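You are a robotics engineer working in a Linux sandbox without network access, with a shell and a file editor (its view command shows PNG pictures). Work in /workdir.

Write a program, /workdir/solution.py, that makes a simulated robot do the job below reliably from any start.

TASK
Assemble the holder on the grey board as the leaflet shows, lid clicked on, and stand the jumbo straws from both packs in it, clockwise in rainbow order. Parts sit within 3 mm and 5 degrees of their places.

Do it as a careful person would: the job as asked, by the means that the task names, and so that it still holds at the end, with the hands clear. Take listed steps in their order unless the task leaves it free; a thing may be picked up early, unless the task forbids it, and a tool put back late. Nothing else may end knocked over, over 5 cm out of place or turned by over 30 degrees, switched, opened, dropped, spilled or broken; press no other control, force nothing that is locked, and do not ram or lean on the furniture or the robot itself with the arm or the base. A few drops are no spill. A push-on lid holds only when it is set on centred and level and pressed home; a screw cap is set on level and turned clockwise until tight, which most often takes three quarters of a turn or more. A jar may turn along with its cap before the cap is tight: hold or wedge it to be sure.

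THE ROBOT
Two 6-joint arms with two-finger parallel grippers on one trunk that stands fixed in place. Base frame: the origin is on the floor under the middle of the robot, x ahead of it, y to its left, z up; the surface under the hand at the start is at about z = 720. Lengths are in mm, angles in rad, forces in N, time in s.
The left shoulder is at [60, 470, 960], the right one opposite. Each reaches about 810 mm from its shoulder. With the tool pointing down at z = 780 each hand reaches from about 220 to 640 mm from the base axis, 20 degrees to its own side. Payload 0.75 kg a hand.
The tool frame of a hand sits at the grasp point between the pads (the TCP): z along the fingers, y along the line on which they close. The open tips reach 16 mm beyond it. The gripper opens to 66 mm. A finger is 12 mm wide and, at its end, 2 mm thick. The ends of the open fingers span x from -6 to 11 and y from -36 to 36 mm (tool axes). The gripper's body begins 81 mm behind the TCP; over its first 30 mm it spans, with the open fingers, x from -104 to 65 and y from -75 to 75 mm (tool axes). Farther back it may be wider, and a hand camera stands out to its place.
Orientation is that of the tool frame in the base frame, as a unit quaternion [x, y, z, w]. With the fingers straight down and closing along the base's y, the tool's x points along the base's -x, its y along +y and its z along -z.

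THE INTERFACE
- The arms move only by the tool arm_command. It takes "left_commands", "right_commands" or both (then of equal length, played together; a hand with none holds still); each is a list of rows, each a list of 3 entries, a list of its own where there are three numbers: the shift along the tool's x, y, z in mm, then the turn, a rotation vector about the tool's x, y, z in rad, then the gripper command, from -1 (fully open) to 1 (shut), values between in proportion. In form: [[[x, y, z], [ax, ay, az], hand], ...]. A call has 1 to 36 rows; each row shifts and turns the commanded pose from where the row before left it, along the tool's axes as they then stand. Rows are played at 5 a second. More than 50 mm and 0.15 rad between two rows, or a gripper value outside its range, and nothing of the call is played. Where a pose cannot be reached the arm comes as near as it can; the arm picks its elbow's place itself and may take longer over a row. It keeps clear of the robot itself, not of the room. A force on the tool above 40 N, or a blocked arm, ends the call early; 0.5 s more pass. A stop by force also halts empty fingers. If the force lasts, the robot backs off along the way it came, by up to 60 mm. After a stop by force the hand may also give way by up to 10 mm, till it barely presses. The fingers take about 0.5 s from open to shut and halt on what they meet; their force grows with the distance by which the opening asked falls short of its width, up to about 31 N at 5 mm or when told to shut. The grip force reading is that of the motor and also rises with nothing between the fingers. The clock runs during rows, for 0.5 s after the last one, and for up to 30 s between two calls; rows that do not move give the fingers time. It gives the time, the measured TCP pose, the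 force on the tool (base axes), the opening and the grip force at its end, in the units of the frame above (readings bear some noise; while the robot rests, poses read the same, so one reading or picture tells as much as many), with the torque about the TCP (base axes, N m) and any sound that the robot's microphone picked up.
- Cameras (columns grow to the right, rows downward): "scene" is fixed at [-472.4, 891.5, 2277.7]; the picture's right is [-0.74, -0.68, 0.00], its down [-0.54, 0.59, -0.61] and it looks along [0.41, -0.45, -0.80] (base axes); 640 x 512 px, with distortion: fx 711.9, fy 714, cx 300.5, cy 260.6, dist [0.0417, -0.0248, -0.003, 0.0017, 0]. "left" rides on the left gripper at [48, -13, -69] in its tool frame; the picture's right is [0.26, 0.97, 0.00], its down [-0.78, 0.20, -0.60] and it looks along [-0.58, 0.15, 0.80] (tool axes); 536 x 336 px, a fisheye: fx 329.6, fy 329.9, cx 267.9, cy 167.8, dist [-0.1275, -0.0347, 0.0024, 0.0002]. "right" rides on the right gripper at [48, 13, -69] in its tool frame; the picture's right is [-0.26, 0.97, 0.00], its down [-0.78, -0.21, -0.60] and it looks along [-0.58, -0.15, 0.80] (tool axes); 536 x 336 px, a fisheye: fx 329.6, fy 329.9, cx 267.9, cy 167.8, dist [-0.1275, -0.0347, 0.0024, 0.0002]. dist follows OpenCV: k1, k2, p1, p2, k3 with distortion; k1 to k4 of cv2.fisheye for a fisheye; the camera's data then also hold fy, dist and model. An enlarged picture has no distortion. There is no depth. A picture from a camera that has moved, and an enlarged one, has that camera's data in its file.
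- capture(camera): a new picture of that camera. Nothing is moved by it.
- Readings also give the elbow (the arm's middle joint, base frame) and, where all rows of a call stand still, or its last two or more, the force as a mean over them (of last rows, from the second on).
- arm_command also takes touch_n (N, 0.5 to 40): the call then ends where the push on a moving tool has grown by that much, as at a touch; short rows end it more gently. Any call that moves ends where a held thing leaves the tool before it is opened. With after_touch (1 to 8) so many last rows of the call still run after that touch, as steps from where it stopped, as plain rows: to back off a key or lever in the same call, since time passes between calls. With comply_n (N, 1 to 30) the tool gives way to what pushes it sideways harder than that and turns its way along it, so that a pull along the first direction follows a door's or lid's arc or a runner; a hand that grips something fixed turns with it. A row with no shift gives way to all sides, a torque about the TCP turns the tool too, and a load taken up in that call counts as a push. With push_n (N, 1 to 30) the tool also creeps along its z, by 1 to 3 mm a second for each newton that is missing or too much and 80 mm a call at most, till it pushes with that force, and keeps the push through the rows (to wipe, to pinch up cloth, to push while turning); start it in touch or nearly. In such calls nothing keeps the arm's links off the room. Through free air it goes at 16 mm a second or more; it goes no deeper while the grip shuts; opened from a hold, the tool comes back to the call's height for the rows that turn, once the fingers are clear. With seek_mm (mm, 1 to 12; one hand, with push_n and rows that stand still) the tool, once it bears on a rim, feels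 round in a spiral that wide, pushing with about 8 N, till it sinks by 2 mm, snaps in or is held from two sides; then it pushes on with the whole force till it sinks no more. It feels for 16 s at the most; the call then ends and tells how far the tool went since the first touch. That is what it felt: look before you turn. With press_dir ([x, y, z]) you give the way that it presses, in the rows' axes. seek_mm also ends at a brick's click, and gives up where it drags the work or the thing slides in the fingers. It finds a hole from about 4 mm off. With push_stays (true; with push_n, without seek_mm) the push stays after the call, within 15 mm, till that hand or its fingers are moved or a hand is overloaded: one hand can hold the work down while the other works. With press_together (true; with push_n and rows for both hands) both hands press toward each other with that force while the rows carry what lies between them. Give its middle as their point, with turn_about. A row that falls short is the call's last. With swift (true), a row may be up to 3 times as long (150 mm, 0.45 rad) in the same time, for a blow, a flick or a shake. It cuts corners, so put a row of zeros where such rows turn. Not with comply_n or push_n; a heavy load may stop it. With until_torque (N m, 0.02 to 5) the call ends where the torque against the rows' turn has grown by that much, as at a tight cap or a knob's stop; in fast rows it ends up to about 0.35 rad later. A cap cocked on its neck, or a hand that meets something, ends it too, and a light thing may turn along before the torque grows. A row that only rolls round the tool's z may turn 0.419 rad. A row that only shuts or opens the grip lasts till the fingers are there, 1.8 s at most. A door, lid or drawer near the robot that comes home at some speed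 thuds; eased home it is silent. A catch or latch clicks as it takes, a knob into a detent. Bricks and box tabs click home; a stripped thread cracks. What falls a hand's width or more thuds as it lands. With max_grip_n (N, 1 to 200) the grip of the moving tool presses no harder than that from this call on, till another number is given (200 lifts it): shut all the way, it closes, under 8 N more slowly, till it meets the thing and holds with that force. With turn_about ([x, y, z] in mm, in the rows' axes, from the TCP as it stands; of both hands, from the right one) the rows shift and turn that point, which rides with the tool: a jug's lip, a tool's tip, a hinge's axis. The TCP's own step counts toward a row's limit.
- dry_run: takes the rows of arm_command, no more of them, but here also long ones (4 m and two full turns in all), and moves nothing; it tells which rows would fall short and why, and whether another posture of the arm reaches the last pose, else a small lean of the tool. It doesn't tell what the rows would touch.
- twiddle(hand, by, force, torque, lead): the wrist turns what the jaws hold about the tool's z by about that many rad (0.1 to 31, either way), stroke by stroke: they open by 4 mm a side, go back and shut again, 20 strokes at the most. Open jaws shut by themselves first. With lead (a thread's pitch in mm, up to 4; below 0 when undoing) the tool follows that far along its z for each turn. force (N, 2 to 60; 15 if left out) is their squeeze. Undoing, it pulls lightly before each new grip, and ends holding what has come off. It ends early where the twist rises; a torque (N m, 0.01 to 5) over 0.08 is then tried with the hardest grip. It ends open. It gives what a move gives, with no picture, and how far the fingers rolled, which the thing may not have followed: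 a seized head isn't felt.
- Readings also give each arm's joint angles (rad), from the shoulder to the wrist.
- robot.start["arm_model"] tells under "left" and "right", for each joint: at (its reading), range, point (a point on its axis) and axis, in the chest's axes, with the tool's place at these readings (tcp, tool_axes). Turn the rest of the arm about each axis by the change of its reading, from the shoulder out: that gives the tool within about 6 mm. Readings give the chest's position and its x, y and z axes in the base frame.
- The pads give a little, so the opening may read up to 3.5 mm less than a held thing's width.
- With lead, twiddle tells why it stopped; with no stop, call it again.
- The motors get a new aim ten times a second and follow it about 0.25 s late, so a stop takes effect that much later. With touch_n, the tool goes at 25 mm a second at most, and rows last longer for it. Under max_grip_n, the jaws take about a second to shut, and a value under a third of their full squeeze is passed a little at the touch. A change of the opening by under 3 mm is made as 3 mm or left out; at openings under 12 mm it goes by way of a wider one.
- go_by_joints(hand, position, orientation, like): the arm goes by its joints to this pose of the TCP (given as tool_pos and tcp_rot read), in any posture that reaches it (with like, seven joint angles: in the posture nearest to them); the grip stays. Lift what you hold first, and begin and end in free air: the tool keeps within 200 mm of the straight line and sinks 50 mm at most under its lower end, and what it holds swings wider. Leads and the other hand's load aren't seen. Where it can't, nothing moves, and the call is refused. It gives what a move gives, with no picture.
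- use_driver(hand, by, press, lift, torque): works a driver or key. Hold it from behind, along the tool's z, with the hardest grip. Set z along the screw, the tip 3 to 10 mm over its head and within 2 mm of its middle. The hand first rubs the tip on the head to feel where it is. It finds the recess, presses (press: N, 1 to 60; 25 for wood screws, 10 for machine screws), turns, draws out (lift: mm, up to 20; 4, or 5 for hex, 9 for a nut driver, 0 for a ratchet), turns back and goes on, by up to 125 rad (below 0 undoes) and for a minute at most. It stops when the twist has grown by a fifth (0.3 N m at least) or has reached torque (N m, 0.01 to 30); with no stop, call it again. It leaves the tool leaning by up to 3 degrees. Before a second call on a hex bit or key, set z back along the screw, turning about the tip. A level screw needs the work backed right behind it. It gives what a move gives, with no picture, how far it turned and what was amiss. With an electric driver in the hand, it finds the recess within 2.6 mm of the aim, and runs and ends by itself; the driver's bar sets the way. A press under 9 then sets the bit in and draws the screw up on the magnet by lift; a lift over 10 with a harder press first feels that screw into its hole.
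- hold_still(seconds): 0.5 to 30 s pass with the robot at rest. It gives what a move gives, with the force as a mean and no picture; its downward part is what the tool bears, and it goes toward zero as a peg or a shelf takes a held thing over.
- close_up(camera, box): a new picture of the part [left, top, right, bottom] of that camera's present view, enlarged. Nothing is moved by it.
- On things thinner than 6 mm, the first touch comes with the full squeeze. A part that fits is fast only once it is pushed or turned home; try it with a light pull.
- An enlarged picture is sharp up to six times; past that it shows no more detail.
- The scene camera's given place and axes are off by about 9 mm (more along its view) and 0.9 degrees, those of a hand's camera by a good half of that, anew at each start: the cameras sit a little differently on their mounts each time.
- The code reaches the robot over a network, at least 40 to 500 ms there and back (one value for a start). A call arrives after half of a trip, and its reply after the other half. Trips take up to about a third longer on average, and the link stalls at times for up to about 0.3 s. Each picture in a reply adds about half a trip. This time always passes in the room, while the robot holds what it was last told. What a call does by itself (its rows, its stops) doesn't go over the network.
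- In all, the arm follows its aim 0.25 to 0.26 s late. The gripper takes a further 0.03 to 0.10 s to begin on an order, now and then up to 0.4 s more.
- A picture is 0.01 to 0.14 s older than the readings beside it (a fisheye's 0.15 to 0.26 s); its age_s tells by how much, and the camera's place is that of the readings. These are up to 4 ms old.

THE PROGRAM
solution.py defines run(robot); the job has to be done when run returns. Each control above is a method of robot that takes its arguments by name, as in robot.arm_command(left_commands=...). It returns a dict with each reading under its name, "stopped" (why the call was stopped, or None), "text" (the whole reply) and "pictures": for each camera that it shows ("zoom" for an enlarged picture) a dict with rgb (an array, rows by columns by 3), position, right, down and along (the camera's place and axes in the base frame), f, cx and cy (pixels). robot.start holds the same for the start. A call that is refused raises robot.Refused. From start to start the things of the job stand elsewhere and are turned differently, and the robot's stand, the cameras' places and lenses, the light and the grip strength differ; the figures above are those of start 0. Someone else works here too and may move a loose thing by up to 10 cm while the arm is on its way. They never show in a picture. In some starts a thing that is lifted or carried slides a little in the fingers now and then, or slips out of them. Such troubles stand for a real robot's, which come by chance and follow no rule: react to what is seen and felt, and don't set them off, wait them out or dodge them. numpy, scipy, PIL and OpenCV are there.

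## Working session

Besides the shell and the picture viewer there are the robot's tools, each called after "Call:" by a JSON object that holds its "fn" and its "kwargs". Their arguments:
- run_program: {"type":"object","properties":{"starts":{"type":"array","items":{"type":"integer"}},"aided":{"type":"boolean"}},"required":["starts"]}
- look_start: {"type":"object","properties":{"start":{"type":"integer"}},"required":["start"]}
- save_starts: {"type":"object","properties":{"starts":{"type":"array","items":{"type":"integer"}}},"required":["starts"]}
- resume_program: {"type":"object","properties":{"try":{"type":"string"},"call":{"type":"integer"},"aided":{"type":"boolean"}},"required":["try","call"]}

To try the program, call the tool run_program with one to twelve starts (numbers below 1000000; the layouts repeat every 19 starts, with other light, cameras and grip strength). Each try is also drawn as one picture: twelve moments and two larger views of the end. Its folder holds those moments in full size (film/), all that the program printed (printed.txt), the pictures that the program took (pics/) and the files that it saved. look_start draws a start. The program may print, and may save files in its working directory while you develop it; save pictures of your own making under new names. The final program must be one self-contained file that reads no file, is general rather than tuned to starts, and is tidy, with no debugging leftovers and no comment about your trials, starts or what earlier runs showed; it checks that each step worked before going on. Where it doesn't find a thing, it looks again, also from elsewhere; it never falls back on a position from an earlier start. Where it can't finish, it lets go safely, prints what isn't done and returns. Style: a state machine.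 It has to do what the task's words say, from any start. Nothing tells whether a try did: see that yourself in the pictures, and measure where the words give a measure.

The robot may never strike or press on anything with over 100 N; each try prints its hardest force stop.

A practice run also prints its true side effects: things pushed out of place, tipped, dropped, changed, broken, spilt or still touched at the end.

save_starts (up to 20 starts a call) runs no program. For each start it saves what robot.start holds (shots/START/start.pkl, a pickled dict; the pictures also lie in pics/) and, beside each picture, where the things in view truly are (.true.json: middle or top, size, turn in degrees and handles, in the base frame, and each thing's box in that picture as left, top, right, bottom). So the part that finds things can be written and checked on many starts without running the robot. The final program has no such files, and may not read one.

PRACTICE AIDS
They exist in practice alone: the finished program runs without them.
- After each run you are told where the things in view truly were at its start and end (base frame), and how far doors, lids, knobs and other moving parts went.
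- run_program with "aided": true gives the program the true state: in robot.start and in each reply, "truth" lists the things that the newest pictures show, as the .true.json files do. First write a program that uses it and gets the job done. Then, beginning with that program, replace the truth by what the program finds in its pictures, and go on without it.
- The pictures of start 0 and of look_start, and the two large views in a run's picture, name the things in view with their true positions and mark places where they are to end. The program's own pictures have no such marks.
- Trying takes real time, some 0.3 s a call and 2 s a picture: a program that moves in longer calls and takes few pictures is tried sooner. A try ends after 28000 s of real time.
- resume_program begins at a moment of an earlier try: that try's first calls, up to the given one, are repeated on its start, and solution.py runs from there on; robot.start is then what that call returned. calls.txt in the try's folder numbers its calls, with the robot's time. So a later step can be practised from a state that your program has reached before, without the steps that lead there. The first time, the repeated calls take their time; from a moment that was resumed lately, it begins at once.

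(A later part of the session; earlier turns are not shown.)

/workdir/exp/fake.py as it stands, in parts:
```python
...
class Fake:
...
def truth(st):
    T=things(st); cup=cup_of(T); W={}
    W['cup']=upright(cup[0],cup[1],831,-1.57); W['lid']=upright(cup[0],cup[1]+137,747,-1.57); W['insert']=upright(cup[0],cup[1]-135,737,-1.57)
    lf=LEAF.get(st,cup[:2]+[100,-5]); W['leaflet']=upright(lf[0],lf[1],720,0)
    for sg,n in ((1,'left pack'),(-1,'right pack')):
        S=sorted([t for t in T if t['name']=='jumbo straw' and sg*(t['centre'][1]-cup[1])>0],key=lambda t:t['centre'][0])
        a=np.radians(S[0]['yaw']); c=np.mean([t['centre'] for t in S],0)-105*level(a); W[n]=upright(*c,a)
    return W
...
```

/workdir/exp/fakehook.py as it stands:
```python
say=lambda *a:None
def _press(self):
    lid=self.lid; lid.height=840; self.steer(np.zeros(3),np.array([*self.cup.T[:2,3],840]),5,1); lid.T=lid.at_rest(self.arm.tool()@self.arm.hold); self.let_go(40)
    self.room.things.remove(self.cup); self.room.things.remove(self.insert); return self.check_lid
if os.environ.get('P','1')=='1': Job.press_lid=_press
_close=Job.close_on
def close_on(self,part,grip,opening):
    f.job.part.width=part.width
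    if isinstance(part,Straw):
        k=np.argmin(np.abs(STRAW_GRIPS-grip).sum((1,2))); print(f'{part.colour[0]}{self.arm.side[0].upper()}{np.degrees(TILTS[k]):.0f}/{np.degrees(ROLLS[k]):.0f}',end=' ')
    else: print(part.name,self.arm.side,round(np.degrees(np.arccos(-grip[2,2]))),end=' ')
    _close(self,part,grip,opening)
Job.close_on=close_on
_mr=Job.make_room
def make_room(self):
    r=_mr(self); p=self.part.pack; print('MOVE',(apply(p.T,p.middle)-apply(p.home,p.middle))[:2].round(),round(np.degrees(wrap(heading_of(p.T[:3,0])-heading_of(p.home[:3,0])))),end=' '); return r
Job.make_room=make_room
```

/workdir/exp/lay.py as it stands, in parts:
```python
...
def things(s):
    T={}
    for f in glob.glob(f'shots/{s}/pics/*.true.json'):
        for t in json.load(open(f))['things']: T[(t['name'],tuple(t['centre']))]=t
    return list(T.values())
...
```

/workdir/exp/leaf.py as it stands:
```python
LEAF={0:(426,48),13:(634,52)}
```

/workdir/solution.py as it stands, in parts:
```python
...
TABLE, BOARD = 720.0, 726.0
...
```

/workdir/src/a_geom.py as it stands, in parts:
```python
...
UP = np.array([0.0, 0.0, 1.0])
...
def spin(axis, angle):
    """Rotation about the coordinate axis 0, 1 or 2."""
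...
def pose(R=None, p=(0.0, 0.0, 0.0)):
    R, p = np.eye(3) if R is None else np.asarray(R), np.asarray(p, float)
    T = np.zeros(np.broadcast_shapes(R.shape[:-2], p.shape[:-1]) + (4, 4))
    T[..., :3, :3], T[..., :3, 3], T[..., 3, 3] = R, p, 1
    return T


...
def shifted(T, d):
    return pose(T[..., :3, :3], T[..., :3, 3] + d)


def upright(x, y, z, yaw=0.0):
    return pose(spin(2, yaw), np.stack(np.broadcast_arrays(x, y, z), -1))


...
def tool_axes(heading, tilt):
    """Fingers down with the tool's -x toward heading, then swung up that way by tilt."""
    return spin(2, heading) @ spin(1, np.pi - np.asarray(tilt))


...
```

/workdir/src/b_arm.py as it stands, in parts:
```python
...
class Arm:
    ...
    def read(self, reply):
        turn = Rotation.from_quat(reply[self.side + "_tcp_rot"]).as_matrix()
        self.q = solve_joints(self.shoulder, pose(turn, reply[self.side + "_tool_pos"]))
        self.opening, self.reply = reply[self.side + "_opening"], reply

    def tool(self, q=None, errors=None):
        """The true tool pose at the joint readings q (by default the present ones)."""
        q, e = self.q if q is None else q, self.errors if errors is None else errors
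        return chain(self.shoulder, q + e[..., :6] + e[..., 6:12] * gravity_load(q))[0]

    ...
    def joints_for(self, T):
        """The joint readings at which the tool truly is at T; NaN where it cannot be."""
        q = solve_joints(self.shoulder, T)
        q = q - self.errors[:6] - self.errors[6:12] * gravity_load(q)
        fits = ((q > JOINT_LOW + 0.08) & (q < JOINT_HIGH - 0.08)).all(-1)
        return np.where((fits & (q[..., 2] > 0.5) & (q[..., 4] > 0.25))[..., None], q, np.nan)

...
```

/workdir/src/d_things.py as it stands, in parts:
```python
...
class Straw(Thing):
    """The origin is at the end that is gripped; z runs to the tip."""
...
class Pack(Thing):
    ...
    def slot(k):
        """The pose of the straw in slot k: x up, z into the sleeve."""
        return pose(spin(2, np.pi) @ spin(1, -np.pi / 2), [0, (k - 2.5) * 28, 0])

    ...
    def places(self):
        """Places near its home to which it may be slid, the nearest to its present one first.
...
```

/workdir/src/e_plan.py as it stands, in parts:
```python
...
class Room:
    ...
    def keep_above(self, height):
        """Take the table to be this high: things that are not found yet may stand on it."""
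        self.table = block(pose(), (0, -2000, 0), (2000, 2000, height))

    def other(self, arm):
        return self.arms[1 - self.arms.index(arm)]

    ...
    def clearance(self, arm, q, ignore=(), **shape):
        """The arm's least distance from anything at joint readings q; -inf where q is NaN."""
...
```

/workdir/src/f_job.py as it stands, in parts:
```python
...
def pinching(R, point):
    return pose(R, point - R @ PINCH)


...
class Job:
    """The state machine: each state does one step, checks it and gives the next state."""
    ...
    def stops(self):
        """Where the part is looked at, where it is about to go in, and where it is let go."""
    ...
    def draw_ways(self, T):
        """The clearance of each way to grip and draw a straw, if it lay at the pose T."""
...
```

```bash
cd /workdir; cat > exp/t7.py <<'EOF'
import sys; sys.argv=sys.argv[:1]
exec(open('/workdir/exp/fake.py').read())
def mk(st):
    global f,W
    W=truth(st); f=Fake(st); j=f.job=Job(f); j.room.keep_above(BOARD)
    for t in j.room.things: t.T=W[t.name]
    return j
for st in (10,18): j=mk(st); print(st,[np.round(a.q,2).tolist() for a in j.arms],[a.tool()[:3,3].round().tolist() for a in j.arms])
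j=mk(13); part=j.part=j.insert; part.yaw=-1.57
for arm,h in ((j.right,60),(j.left,-60)):
  for tilt in (30,35,40):
    G=pinching(tool_axes(np.radians(h+90),np.radians(tilt)),part.handle*UP)
    st=np.array([part.T,shifted(part.T,60*UP),*pose(spin(2,-1.57),j.stops())])
    q=arm.joints_for(st@G); print(arm.side,tilt,np.round(q[:,2],2).tolist(),np.round(q[:,4],2).tolist(),j.room.clearance(arm,q,[part,'table',j.room.other(arm)],opening=26))
for st,k in ((1,1),(3,1),(11,0),(12,1),(16,1),(4,0)):
    j=mk(st); j.lid.height=840; j.lid.T=upright(*j.cup.T[:2,3],840,-1.57); j.lid.straws={i:0 for i in range(12)}; j.room.things.remove(j.cup); j.room.things.remove(j.insert)
    j.arm=j.arms[k]; p=j.packs[k]; p.home=p.T; j.part=Straw('red',p); P=p.places()
    C=np.array([[j.draw_ways(T@p.slot(s)).max() for s in range(6)] for T in [p.T,*P[::2]]])
    print(st,k,len(P),'home',C[0],'best each',C.max(0),'best all',C[C.min(1).argmax()])
EOF
export OMP_NUM_THREADS=1 OPENBLAS_NUM_THREADS=1; timeout 500 python exp/t7.py 2>&1 | cut -c1-220 | head -30
```

```text
10 [[-0.55, -0.07, 1.53, 0.0, 1.69, -0.55], [0.95, 0.53, 0.9, -0.0, 1.73, 0.95]] [[345.0, 294.0, 1095.0], [346.0, -66.0, 1032.0]]
18 [[-0.51, -0.16, 1.67, 0.0, 1.64, -0.51], [0.99, 0.71, 0.71, -0.0, 1.74, 0.99]] [[329.0, 321.0, 1084.0], [351.0, -22.0, 992.0]]
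right 30 [1.36, 1.32, nan, nan, nan] [0.57, 0.71, nan, nan, nan] [69.7 77.7 -inf -inf -inf]
right 35 [1.45, 1.41, nan, 0.54, 0.74] [0.46, 0.58, nan, 1.02, 0.75] [69.4 77.8 -inf 68.4  3.1]
right 40 [1.52, 1.5, 0.73, 0.77, 0.9] [0.36, 0.47, 0.86, 0.81, 0.58] [69.2 78.  76.9 76.3 -0.5]
left 30 [nan, nan, 1.21, 1.24, 1.35] [nan, nan, 0.88, 0.83, 0.6] [ -inf  -inf 101.2  84.3   6.6]
left 35 [0.72, 0.65, 1.31, 1.34, 1.43] [0.75, 0.88, 0.75, 0.7, 0.48] [ 18.8  65.6 101.1  84.3   3.1]
left 40 [0.88, 0.84, 1.41, 1.43, 1.51] [0.57, 0.69, 0.62, 0.58, 0.38] [ 14.5  58.3 101.1  84.3  -0.5]
1 1 249 home [-inf -inf -inf -inf -inf -inf] best each [79.8 69.9 54.8 41.7 24.2 -inf] best all [-inf -inf -inf -inf -inf -inf]
3 1 264 home [ 10.9 -12.3 -35.5 -43.1 -40.9 -63.6] best each [56.7 59.1 55.9 42.7 20.8 -2.8] best all [31.8 55.2 55.9 42.7 20.8 -2.8]
11 0 264 home [-48.  -48.  -39.  -16.1   6.8  29.7] best each [14.7 32.  45.6 55.4 54.  50.8] best all [ 7.4 32.  44.9 43.9 43.8 16.4]
12 1 214 home [ 23.5   0.6 -23.6 -42.8 -64.  -85. ] best each [ 81.3  61.   43.   28.5   6.9 -15.3] best all [ 81.1  61.   36.4  28.5   6.9 -15.3]
16 1 249 home [ 18.2  28.8  31.4   7.3  -6.3 -30.4] best each [43.9 48.7 49.3 49.3 44.1 30.5] best all [16.5 44.  44.  44.7 20.6  8.5]
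4 0 198 home [-inf -inf -inf 19.9 18.2 24.6] best each [44.2 59.9 79.2 91.1 95.8 96.7] best all [44.2 59.9 79.2 91.1 95.8 96.7]
```

```bash
cd /workdir; ls; ls src exp runs 2>/dev/null | head -80; wc -l src/*.py; cat mk.sh
```

```text
__pycache__
exp
mk.sh
mont.py
pics
plot.py
runs
shots
solution.py
src
start0
v
exp:
an4.py
an4b.py
an4c.py
an5.py
an5b.py
base.py
dev.py
e1.py
e2.py
e3.py
e4.py
e5.py
e6.py
fake.py
fakehook.py
fitlid0.py
hue.py
kin.py
lay.py
leaf.py
poses.pkl
r1.py
rect.py
rv.py
t1.py
t2.py
t3.py
t4.py
t5.py
t6.py
t7.py
v1.py
v2.py
wrap.py

runs:
002_start10
003_start10
004_start4
004_start7
005_start10
006_start5
007_start0
007_start5
008_start13
008_start2
008_start4
009_start13
009_start2
009_start4
010_start13
010_start2
011_start7
012_start0
012_start13
012_start7

src:
a_geom.py
b_arm.py
c_vision.py
d_things.py
e_plan.py
f_job.py
  156 src/a_geom.py
  172 src/b_arm.py
  220 src/c_vision.py
  260 src/d_things.py
  185 src/e_plan.py
  481 src/f_job.py
 1474 total
#!/bin/bash
# mk.sh [dev]  : build solution.py
cd /workdir; cat src/[a-f]_*.py > solution.py
[ "$1" = dev ] && cat exp/wrap.py >> solution.py
[ -n "$2" ] && cat $2 >> solution.py
python -m py_compile solution.py && wc -l solution.py
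```

```bash
cd /workdir; cat src/a_geom.py src/b_arm.py
```

```text
import copy

import cv2
import numpy as np
from scipy.optimize import least_squares, linear_sum_assignment
from scipy.sparse.csgraph import dijkstra
from scipy.spatial.distance import cdist
from scipy.spatial.transform import Rotation

# ---------------------------------------------------------------- geometry
# Poses are 4 x 4 matrices, lengths mm, angles rad. Most helpers take batches.

UP = np.array([0.0, 0.0, 1.0])


def unit(v):
    v = np.asarray(v, float)
    return v / np.maximum(np.linalg.norm(v, axis=-1, keepdims=True), 1e-12)


def wrap(angle, period=2 * np.pi):
    return (angle + period / 2) % period - period / 2


def level(heading):
    """The horizontal unit vector with this heading."""
    return np.stack([np.cos(heading), np.sin(heading), np.zeros_like(heading, float)], -1)


def heading_of(v):
    return np.arctan2(v[..., 1], v[..., 0])


def spin(axis, angle):
    """Rotation about the coordinate axis 0, 1 or 2."""
    angle = np.asarray(angle, float)
    i, j = (axis + 1) % 3, (axis + 2) % 3
    R = np.zeros(angle.shape + (3, 3))
    R[..., axis, axis] = 1
    R[..., i, i] = R[..., j, j] = np.cos(angle)
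    R[..., j, i] = np.sin(angle)
    R[..., i, j] = -R[..., j, i]
    return R


def exp_rot(v):
    return Rotation.from_rotvec(np.array(v, float)).as_matrix()


def log_rot(R):
    return Rotation.from_matrix(np.array(R, float)).as_rotvec()


def pose(R=None, p=(0.0, 0.0, 0.0)):
    R, p = np.eye(3) if R is None else np.asarray(R), np.asarray(p, float)
    T = np.zeros(np.broadcast_shapes(R.shape[:-2], p.shape[:-1]) + (4, 4))
    T[..., :3, :3], T[..., :3, 3], T[..., 3, 3] = R, p, 1
    return T


def invert(T):
    Rt = np.swapaxes(T[..., :3, :3], -1, -2)
    return pose(Rt, -(Rt @ T[..., :3, 3:])[..., 0])


def apply(T, points):
    return np.asarray(points, float) @ np.swapaxes(T[..., :3, :3], -1, -2) + (
        T[:3, 3] if T.ndim == 2 else T[..., None, :3, 3])


def twist(x):
    """The pose with rotation vector x[:3] and shift x[3:]."""
    x = np.asarray(x, float)
    return pose(exp_rot(x[..., :3]), x[..., 3:])


def untwist(T):
    return np.concatenate([log_rot(T[..., :3, :3]), T[..., :3, 3]], -1)


def shifted(T, d):
    return pose(T[..., :3, :3], T[..., :3, 3] + d)


def upright(x, y, z, yaw=0.0):
    return pose(spin(2, yaw), np.stack(np.broadcast_arrays(x, y, z), -1))


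def grid(*axes):
    """All combinations of the values, one flat array for each axis."""
    return [a.ravel() for a in np.meshgrid(*axes, indexing="ij")]


def tool_axes(heading, tilt):
    """Fingers down with the tool's -x toward heading, then swung up that way by tilt."""
    return spin(2, heading) @ spin(1, np.pi - np.asarray(tilt))


def blend(A, B, step=12.0, turn=0.06):
    """Poses from A (left out) to B along a straight line."""
    w, d = log_rot(A[:3, :3].T @ B[:3, :3]), B[:3, 3] - A[:3, 3]
    n = max(1, int(np.ceil(max(np.linalg.norm(d) / step, np.linalg.norm(w) / turn))))
    s = np.arange(1, n + 1)[:, None] / n
    return pose(A[:3, :3] @ exp_rot(s * w), A[:3, 3] + s * d)


# -------------------------------------------------------------- kinematics

ELBOW = np.array([59.5, 0.0, 300.0])
FOREARM, HAND = 300.0, 200.0
JOINT_AXES = (2, 1, 1, 2, 1, 2)
LINKS = np.array([[0, 0, 0], ELBOW, [0, 0, FOREARM], [0, 0, 0], [0, 0, 0], [0, 0, HAND]])
JOINT_LOW = np.array([-3.05, -1.81, 0.03, -3.05, -1.83, -3.05])
JOINT_HIGH = np.array([3.05, 1.22, 3.10, 3.05, 2.19, 3.05])


def chain(shoulder, q):
    """Tool pose, joint axes and joint places for joint angles q."""
    q = np.asarray(q, float)
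    R, p = np.eye(3), shoulder + np.zeros(q.shape[:-1] + (3,))
    axes, places = [], []
    for k, axis in enumerate(JOINT_AXES):
        R = R @ spin(axis, q[..., k])
        axes.append(R[..., axis])
        places.append(p)
        p = p + R @ LINKS[k]
    return pose(R, p), np.stack(axes, -2), np.stack(places, -2)


def solve_joints(shoulder, T):
    """Elbow-up joint angles for tool pose T; NaN where it is out of reach."""
    R = T[..., :3, :3]
    w = T[..., :3, 3] - HAND * R[..., 2] - shoulder
    upper, out = np.linalg.norm(ELBOW), np.hypot(w[..., 0], w[..., 1])
    cosine = (out ** 2 + w[..., 2] ** 2 - upper ** 2 - FOREARM ** 2) / (2 * upper * FOREARM)
    bend = np.arccos(np.where(np.abs(cosine) < 1, cosine, np.nan))
    crank = np.arctan2(ELBOW[0], ELBOW[2])
    q1, q3 = heading_of(w), bend + crank
    q2 = np.arctan2(out, w[..., 2]) - crank - np.arctan2(
        FOREARM * np.sin(bend), upper + FOREARM * np.cos(bend))
    M = np.swapaxes(spin(2, q1) @ spin(1, q2 + q3), -1, -2) @ R
    q5 = np.arctan2(np.hypot(M[..., 0, 2], M[..., 1, 2]), M[..., 2, 2])
    return np.stack([q1, q2, q3, np.arctan2(M[..., 1, 2], M[..., 0, 2]), q5,
                     np.arctan2(M[..., 2, 1], -M[..., 2, 0])], -1)


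def gravity_load(q):
    """The arm's own weight as a torque on each joint, in N m (approximate masses)."""
    T, axes, places = chain(np.zeros(3), q)
    elbow, wrist = places[..., 2, :], places[..., 3, :]
    load = np.zeros(np.shape(q))
    for kg, centre, joints in ((0.9, elbow / 2, 2), (0.9, (elbow + wrist) / 2, 3),
                               (1.1, 0.6 * wrist + 0.4 * T[..., :3, 3], 6)):
        torque = np.cross(centre[..., None, :] - places, -9.81e-3 * kg * UP)
        load[..., :joints] += (torque * axes).sum(-1)[..., :joints]
    return load


# -------------------------------------------------------------------- arms

FULL_OPENING = 66.0
# An arm's reading errors: joint offsets, give per N m of load, camera turn and camera shift.
ERROR_SPREAD = np.array([0.02, 0.02, 0.02, 0.04, 0.04, 0.04] + [4e-4, 6e-4, 6e-4, 3e-3, 3e-3, 1e-4]
                        + [0.007] * 3 + [4.0] * 3)
# How far a joint trails its command: per N m of load, and to either side by friction.
SAG = np.array([0, 2.1, 1.1, 10, 10, 0]) * 1e-3
DRAG = np.array([1.5, 1.0, 5.0, 1.5, 1.5, 0]) * 1e-3
DRAG_PER_LOAD = np.array([0, 1.25, 0, 0, 0, 0]) * 1e-3


class Setback(Exception):
    """A step did not work out."""


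def camera_pose(picture):
    u, _, vt = np.linalg.svd(np.array([picture["right"], picture["down"], picture["along"]]).T)
    return pose(u @ vt, picture["position"])


def hand_balls(sign, opening):
    """Balls (x, y, z, radius in the tool frame) that fill the fingers, the hand and its camera."""
    back, across, side = grid([2, 9, 17, 26, 37, 49, 62], [-1, 0, 1], [-1, 1])
    half, radius = np.minimum(6 + 0.39 * back, 30), np.minimum(1 + 0.18 * back, 12)
    fingers = np.c_[across * (half - radius), side * (opening / 2 + radius), 16 - back, radius]
    rail = np.stack(grid([-15, 15], np.linspace(-62, 62, 7), [-86], [16]), -1)
    wrist = np.stack(grid([0], [0], [-115, -145, -175, -205], [36]), -1)
    return np.r_[fingers, rail, wrist, [[51, -13 * sign, -80, 21], [-58, 0, -118, 32], [-86, 0, -118, 32]]]


class Arm:
    """One arm: true poses from its readings, and moves that allow for sag and friction."""

    def __init__(self, robot, side):
        start = robot.start
        self.robot, self.side, self.sign = robot, side, 1 if side == "left" else -1
        self.shoulder = np.add(start["arm_model"][side]["point"][1], start["chest position"])
        self.errors = np.zeros(len(ERROR_SPREAD))
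        self.read(start)
        self.lens = start["pictures"][side]
        self.mount = invert(chain(self.shoulder, self.q)[0]) @ camera_pose(self.lens)
        self.aim, self.lean, self.in_step = self.q.copy(), np.zeros(6), False
        self.jaws = -1.0
        self.held, self.hold = None, None    # the part in the fingers, and its pose in the tool frame

    def read(self, reply):
        turn = Rotation.from_quat(reply[self.side + "_tcp_rot"]).as_matrix()
        self.q = solve_joints(self.shoulder, pose(turn, reply[self.side + "_tool_pos"]))
        self.opening, self.reply = reply[self.side + "_opening"], reply

    def tool(self, q=None, errors=None):
        """The true tool pose at the joint readings q (by default the present ones)."""
        q, e = self.q if q is None else q, self.errors if errors is None else errors
        return chain(self.shoulder, q + e[..., :6] + e[..., 6:12] * gravity_load(q))[0]

    def eye(self, errors=None):
        """The camera's true pose in the tool frame."""
        return self.mount @ twist((self.errors if errors is None else errors)[..., 12:])

    def joints_for(self, T):
        """The joint readings at which the tool truly is at T; NaN where it cannot be."""
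        q = solve_joints(self.shoulder, T)
        q = q - self.errors[:6] - self.errors[6:12] * gravity_load(q)
        fits = ((q > JOINT_LOW + 0.08) & (q < JOINT_HIGH - 0.08)).all(-1)
        return np.where((fits & (q[..., 2] > 0.5) & (q[..., 4] > 0.25))[..., None], q, np.nan)

    @staticmethod
    def clear_of_limits(q):
        """Whether there is room to work round these joint readings."""
        inside = ((q > JOINT_LOW + 0.15) & (q < JOINT_HIGH - 0.15)).all(-1)
        return inside & (q[..., 2] > 0.62) & (q[..., 4] > 0.4) & (np.abs(q[..., 3]) < 2.0)

    def balls(self, q, opening=None, loaded=True):
        """Middles and radii of balls that fill the arm and what it holds."""
        balls = hand_balls(self.sign, self.opening if opening is None else opening)
        if loaded and self.held:
            balls = np.r_[balls, np.c_[apply(self.hold, self.held.balls[:, :3]), self.held.balls[:, 3]]]
        T, _, places = chain(self.shoulder, q + self.errors[:6])
        shares = np.array([[0.5, 0.5, 0], [0.25, 0.75, 0]] + [[0, 1 - s, s] for s in np.linspace(0, 0.9, 7)])
        links = shares @ places[..., 1:4, :]
        return np.concatenate([apply(T, balls[:, :3]), links], -2), np.r_[balls[:, 3], np.full(len(shares), 42)]

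    def behind_fingers(self, rays):
        """Which rays, given in the camera's frame, meet the hand's own fingers."""
        eye = self.eye()
        rays, blocked = rays @ eye[:3, :3].T, np.zeros(rays.shape[:-1], bool)
        for z in np.linspace(-50, 18, 18):
            p = eye[:3, 3] + rays * ((z - eye[2, 3]) / np.maximum(rays[..., 2:], 1e-3))
            taper, out = 0.39 * (18 - z), np.abs(p[..., 1]) - self.opening / 2
            blocked |= (np.abs(p[..., 0]) < 7 + taper) & (out > -1.5) & (out < 4 + taper)
        return blocked

    @staticmethod
    def lag(q, lean):
        load = gravity_load(q)
        return lean * (DRAG + DRAG_PER_LOAD * np.abs(load)) - SAG * load

    def send(self, rows, **options):
        for first in range(0, len(rows), 36):
            reply = self.robot.arm_command(
                **{self.side + "_commands": rows[first:first + 36]}, **options)
            self.read(reply)
            if reply["stopped"]:
                self.lean, self.in_step = np.zeros(6), False
                self.aim = self.q + self.lag(self.q, self.lean)
                raise Setback(f"the {self.side} arm stopped: {reply['stopped']}")

    def rows_to(self, aims, pace):
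        """Rows through these commanded joint angles, at most pace mm each."""
        rows, last = [], chain(self.shoulder, self.aim)[0]
        for T in chain(self.shoulder, np.asarray(aims))[0]:
            for step in blend(last, T, pace, 0.14):
                x = untwist(invert(last) @ step)
                rows.append([x[3:].tolist(), x[:3].tolist(), self.jaws])
                last = step
        self.aim = np.array(aims[-1])
        return rows

    def follow(self, path, pace=45.0, **options):
        """Go through joint readings; small steps build on the lag that is there now."""
        if not np.isfinite(path).all():
            raise Setback(f"a pose is out of the {self.side} arm's reach")
        spare = self.aim - self.q - self.lag(self.q, self.lean)
        aims, last = [], self.q
        for q in path:
            self.lean = np.clip(self.lean + (q - last) / 0.002, -1, 1)
            spare = spare * np.exp(-np.abs(q - last).max() / 0.3)
            aims.append(q + self.lag(q, self.lean) + spare)
            last = q
        self.send(self.rows_to(aims, pace), **options)

    def line(self, T, pace=10.0, **options):
        """Move the tool to T along a straight line."""
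        self.follow(self.joints_for(blend(self.tool(), T, pace)), **options)

    def settle(self, target, point=(0, 0, 0), within=(0.6, 0.6, 0.6), tries=8):
        """Shift the tool until one of its points is at target; True if it got there."""
        for _ in range(tries):
            T = self.tool()
            miss = target - apply(T, point)
            if (np.abs(miss) < within).all():
                return True
            self.line(shifted(T, np.where(np.abs(miss) > np.divide(within, 2), miss, 0)))
        return bool((np.abs(target - apply(self.tool(), point)) < within).all())

    def take_up_aim(self):
        """Give an absolute command, so that the pose which rows build on is known exactly."""
        T = chain(self.shoulder, self.aim)[0]
        self.read(self.robot.go_by_joints(
            hand=self.side, position=T[:3, 3].tolist(),
            orientation=Rotation.from_matrix(T[:3, :3]).as_quat().tolist()))
        self.in_step = True

    def set_jaws(self, width, rows=3, **options):
        self.jaws = 1 - 2 * width / FULL_OPENING
        self.send([[[0, 0, 0], [0, 0, 0], self.jaws]] * rows, **options)

    def look(self, points, other, margin=8):
        """An enlarged picture of the part of the hand camera's view that holds these points."""
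        X = apply(invert(self.tool() @ self.eye()), points)
        off_axis = np.minimum(np.arctan2(np.hypot(X[:, 0], X[:, 1]), X[:, 2]), 1.0)
        radius = off_axis * np.polyval([*self.lens["dist"][::-1], 1], off_axis ** 2)
        pixels = unit(X[:, :2]) * (self.lens["f"] * radius)[:, None] + [self.lens["cx"], self.lens["cy"]]
        size = np.array(self.lens["rgb"].shape[1::-1])
        low, high = np.clip(pixels.min(0) - margin, 0, size), np.clip(pixels.max(0) + margin, 0, size)
        side = int(np.clip((high - low).max(), 80, size[1]))
        corner = np.clip((low + high - side) / 2, 0, size - side).astype(int)
        reply = self.robot.close_up(camera=self.side, box=[*corner.tolist(), *(corner + side).tolist()])
        return View(self, reply["pictures"]["zoom"], other)
```

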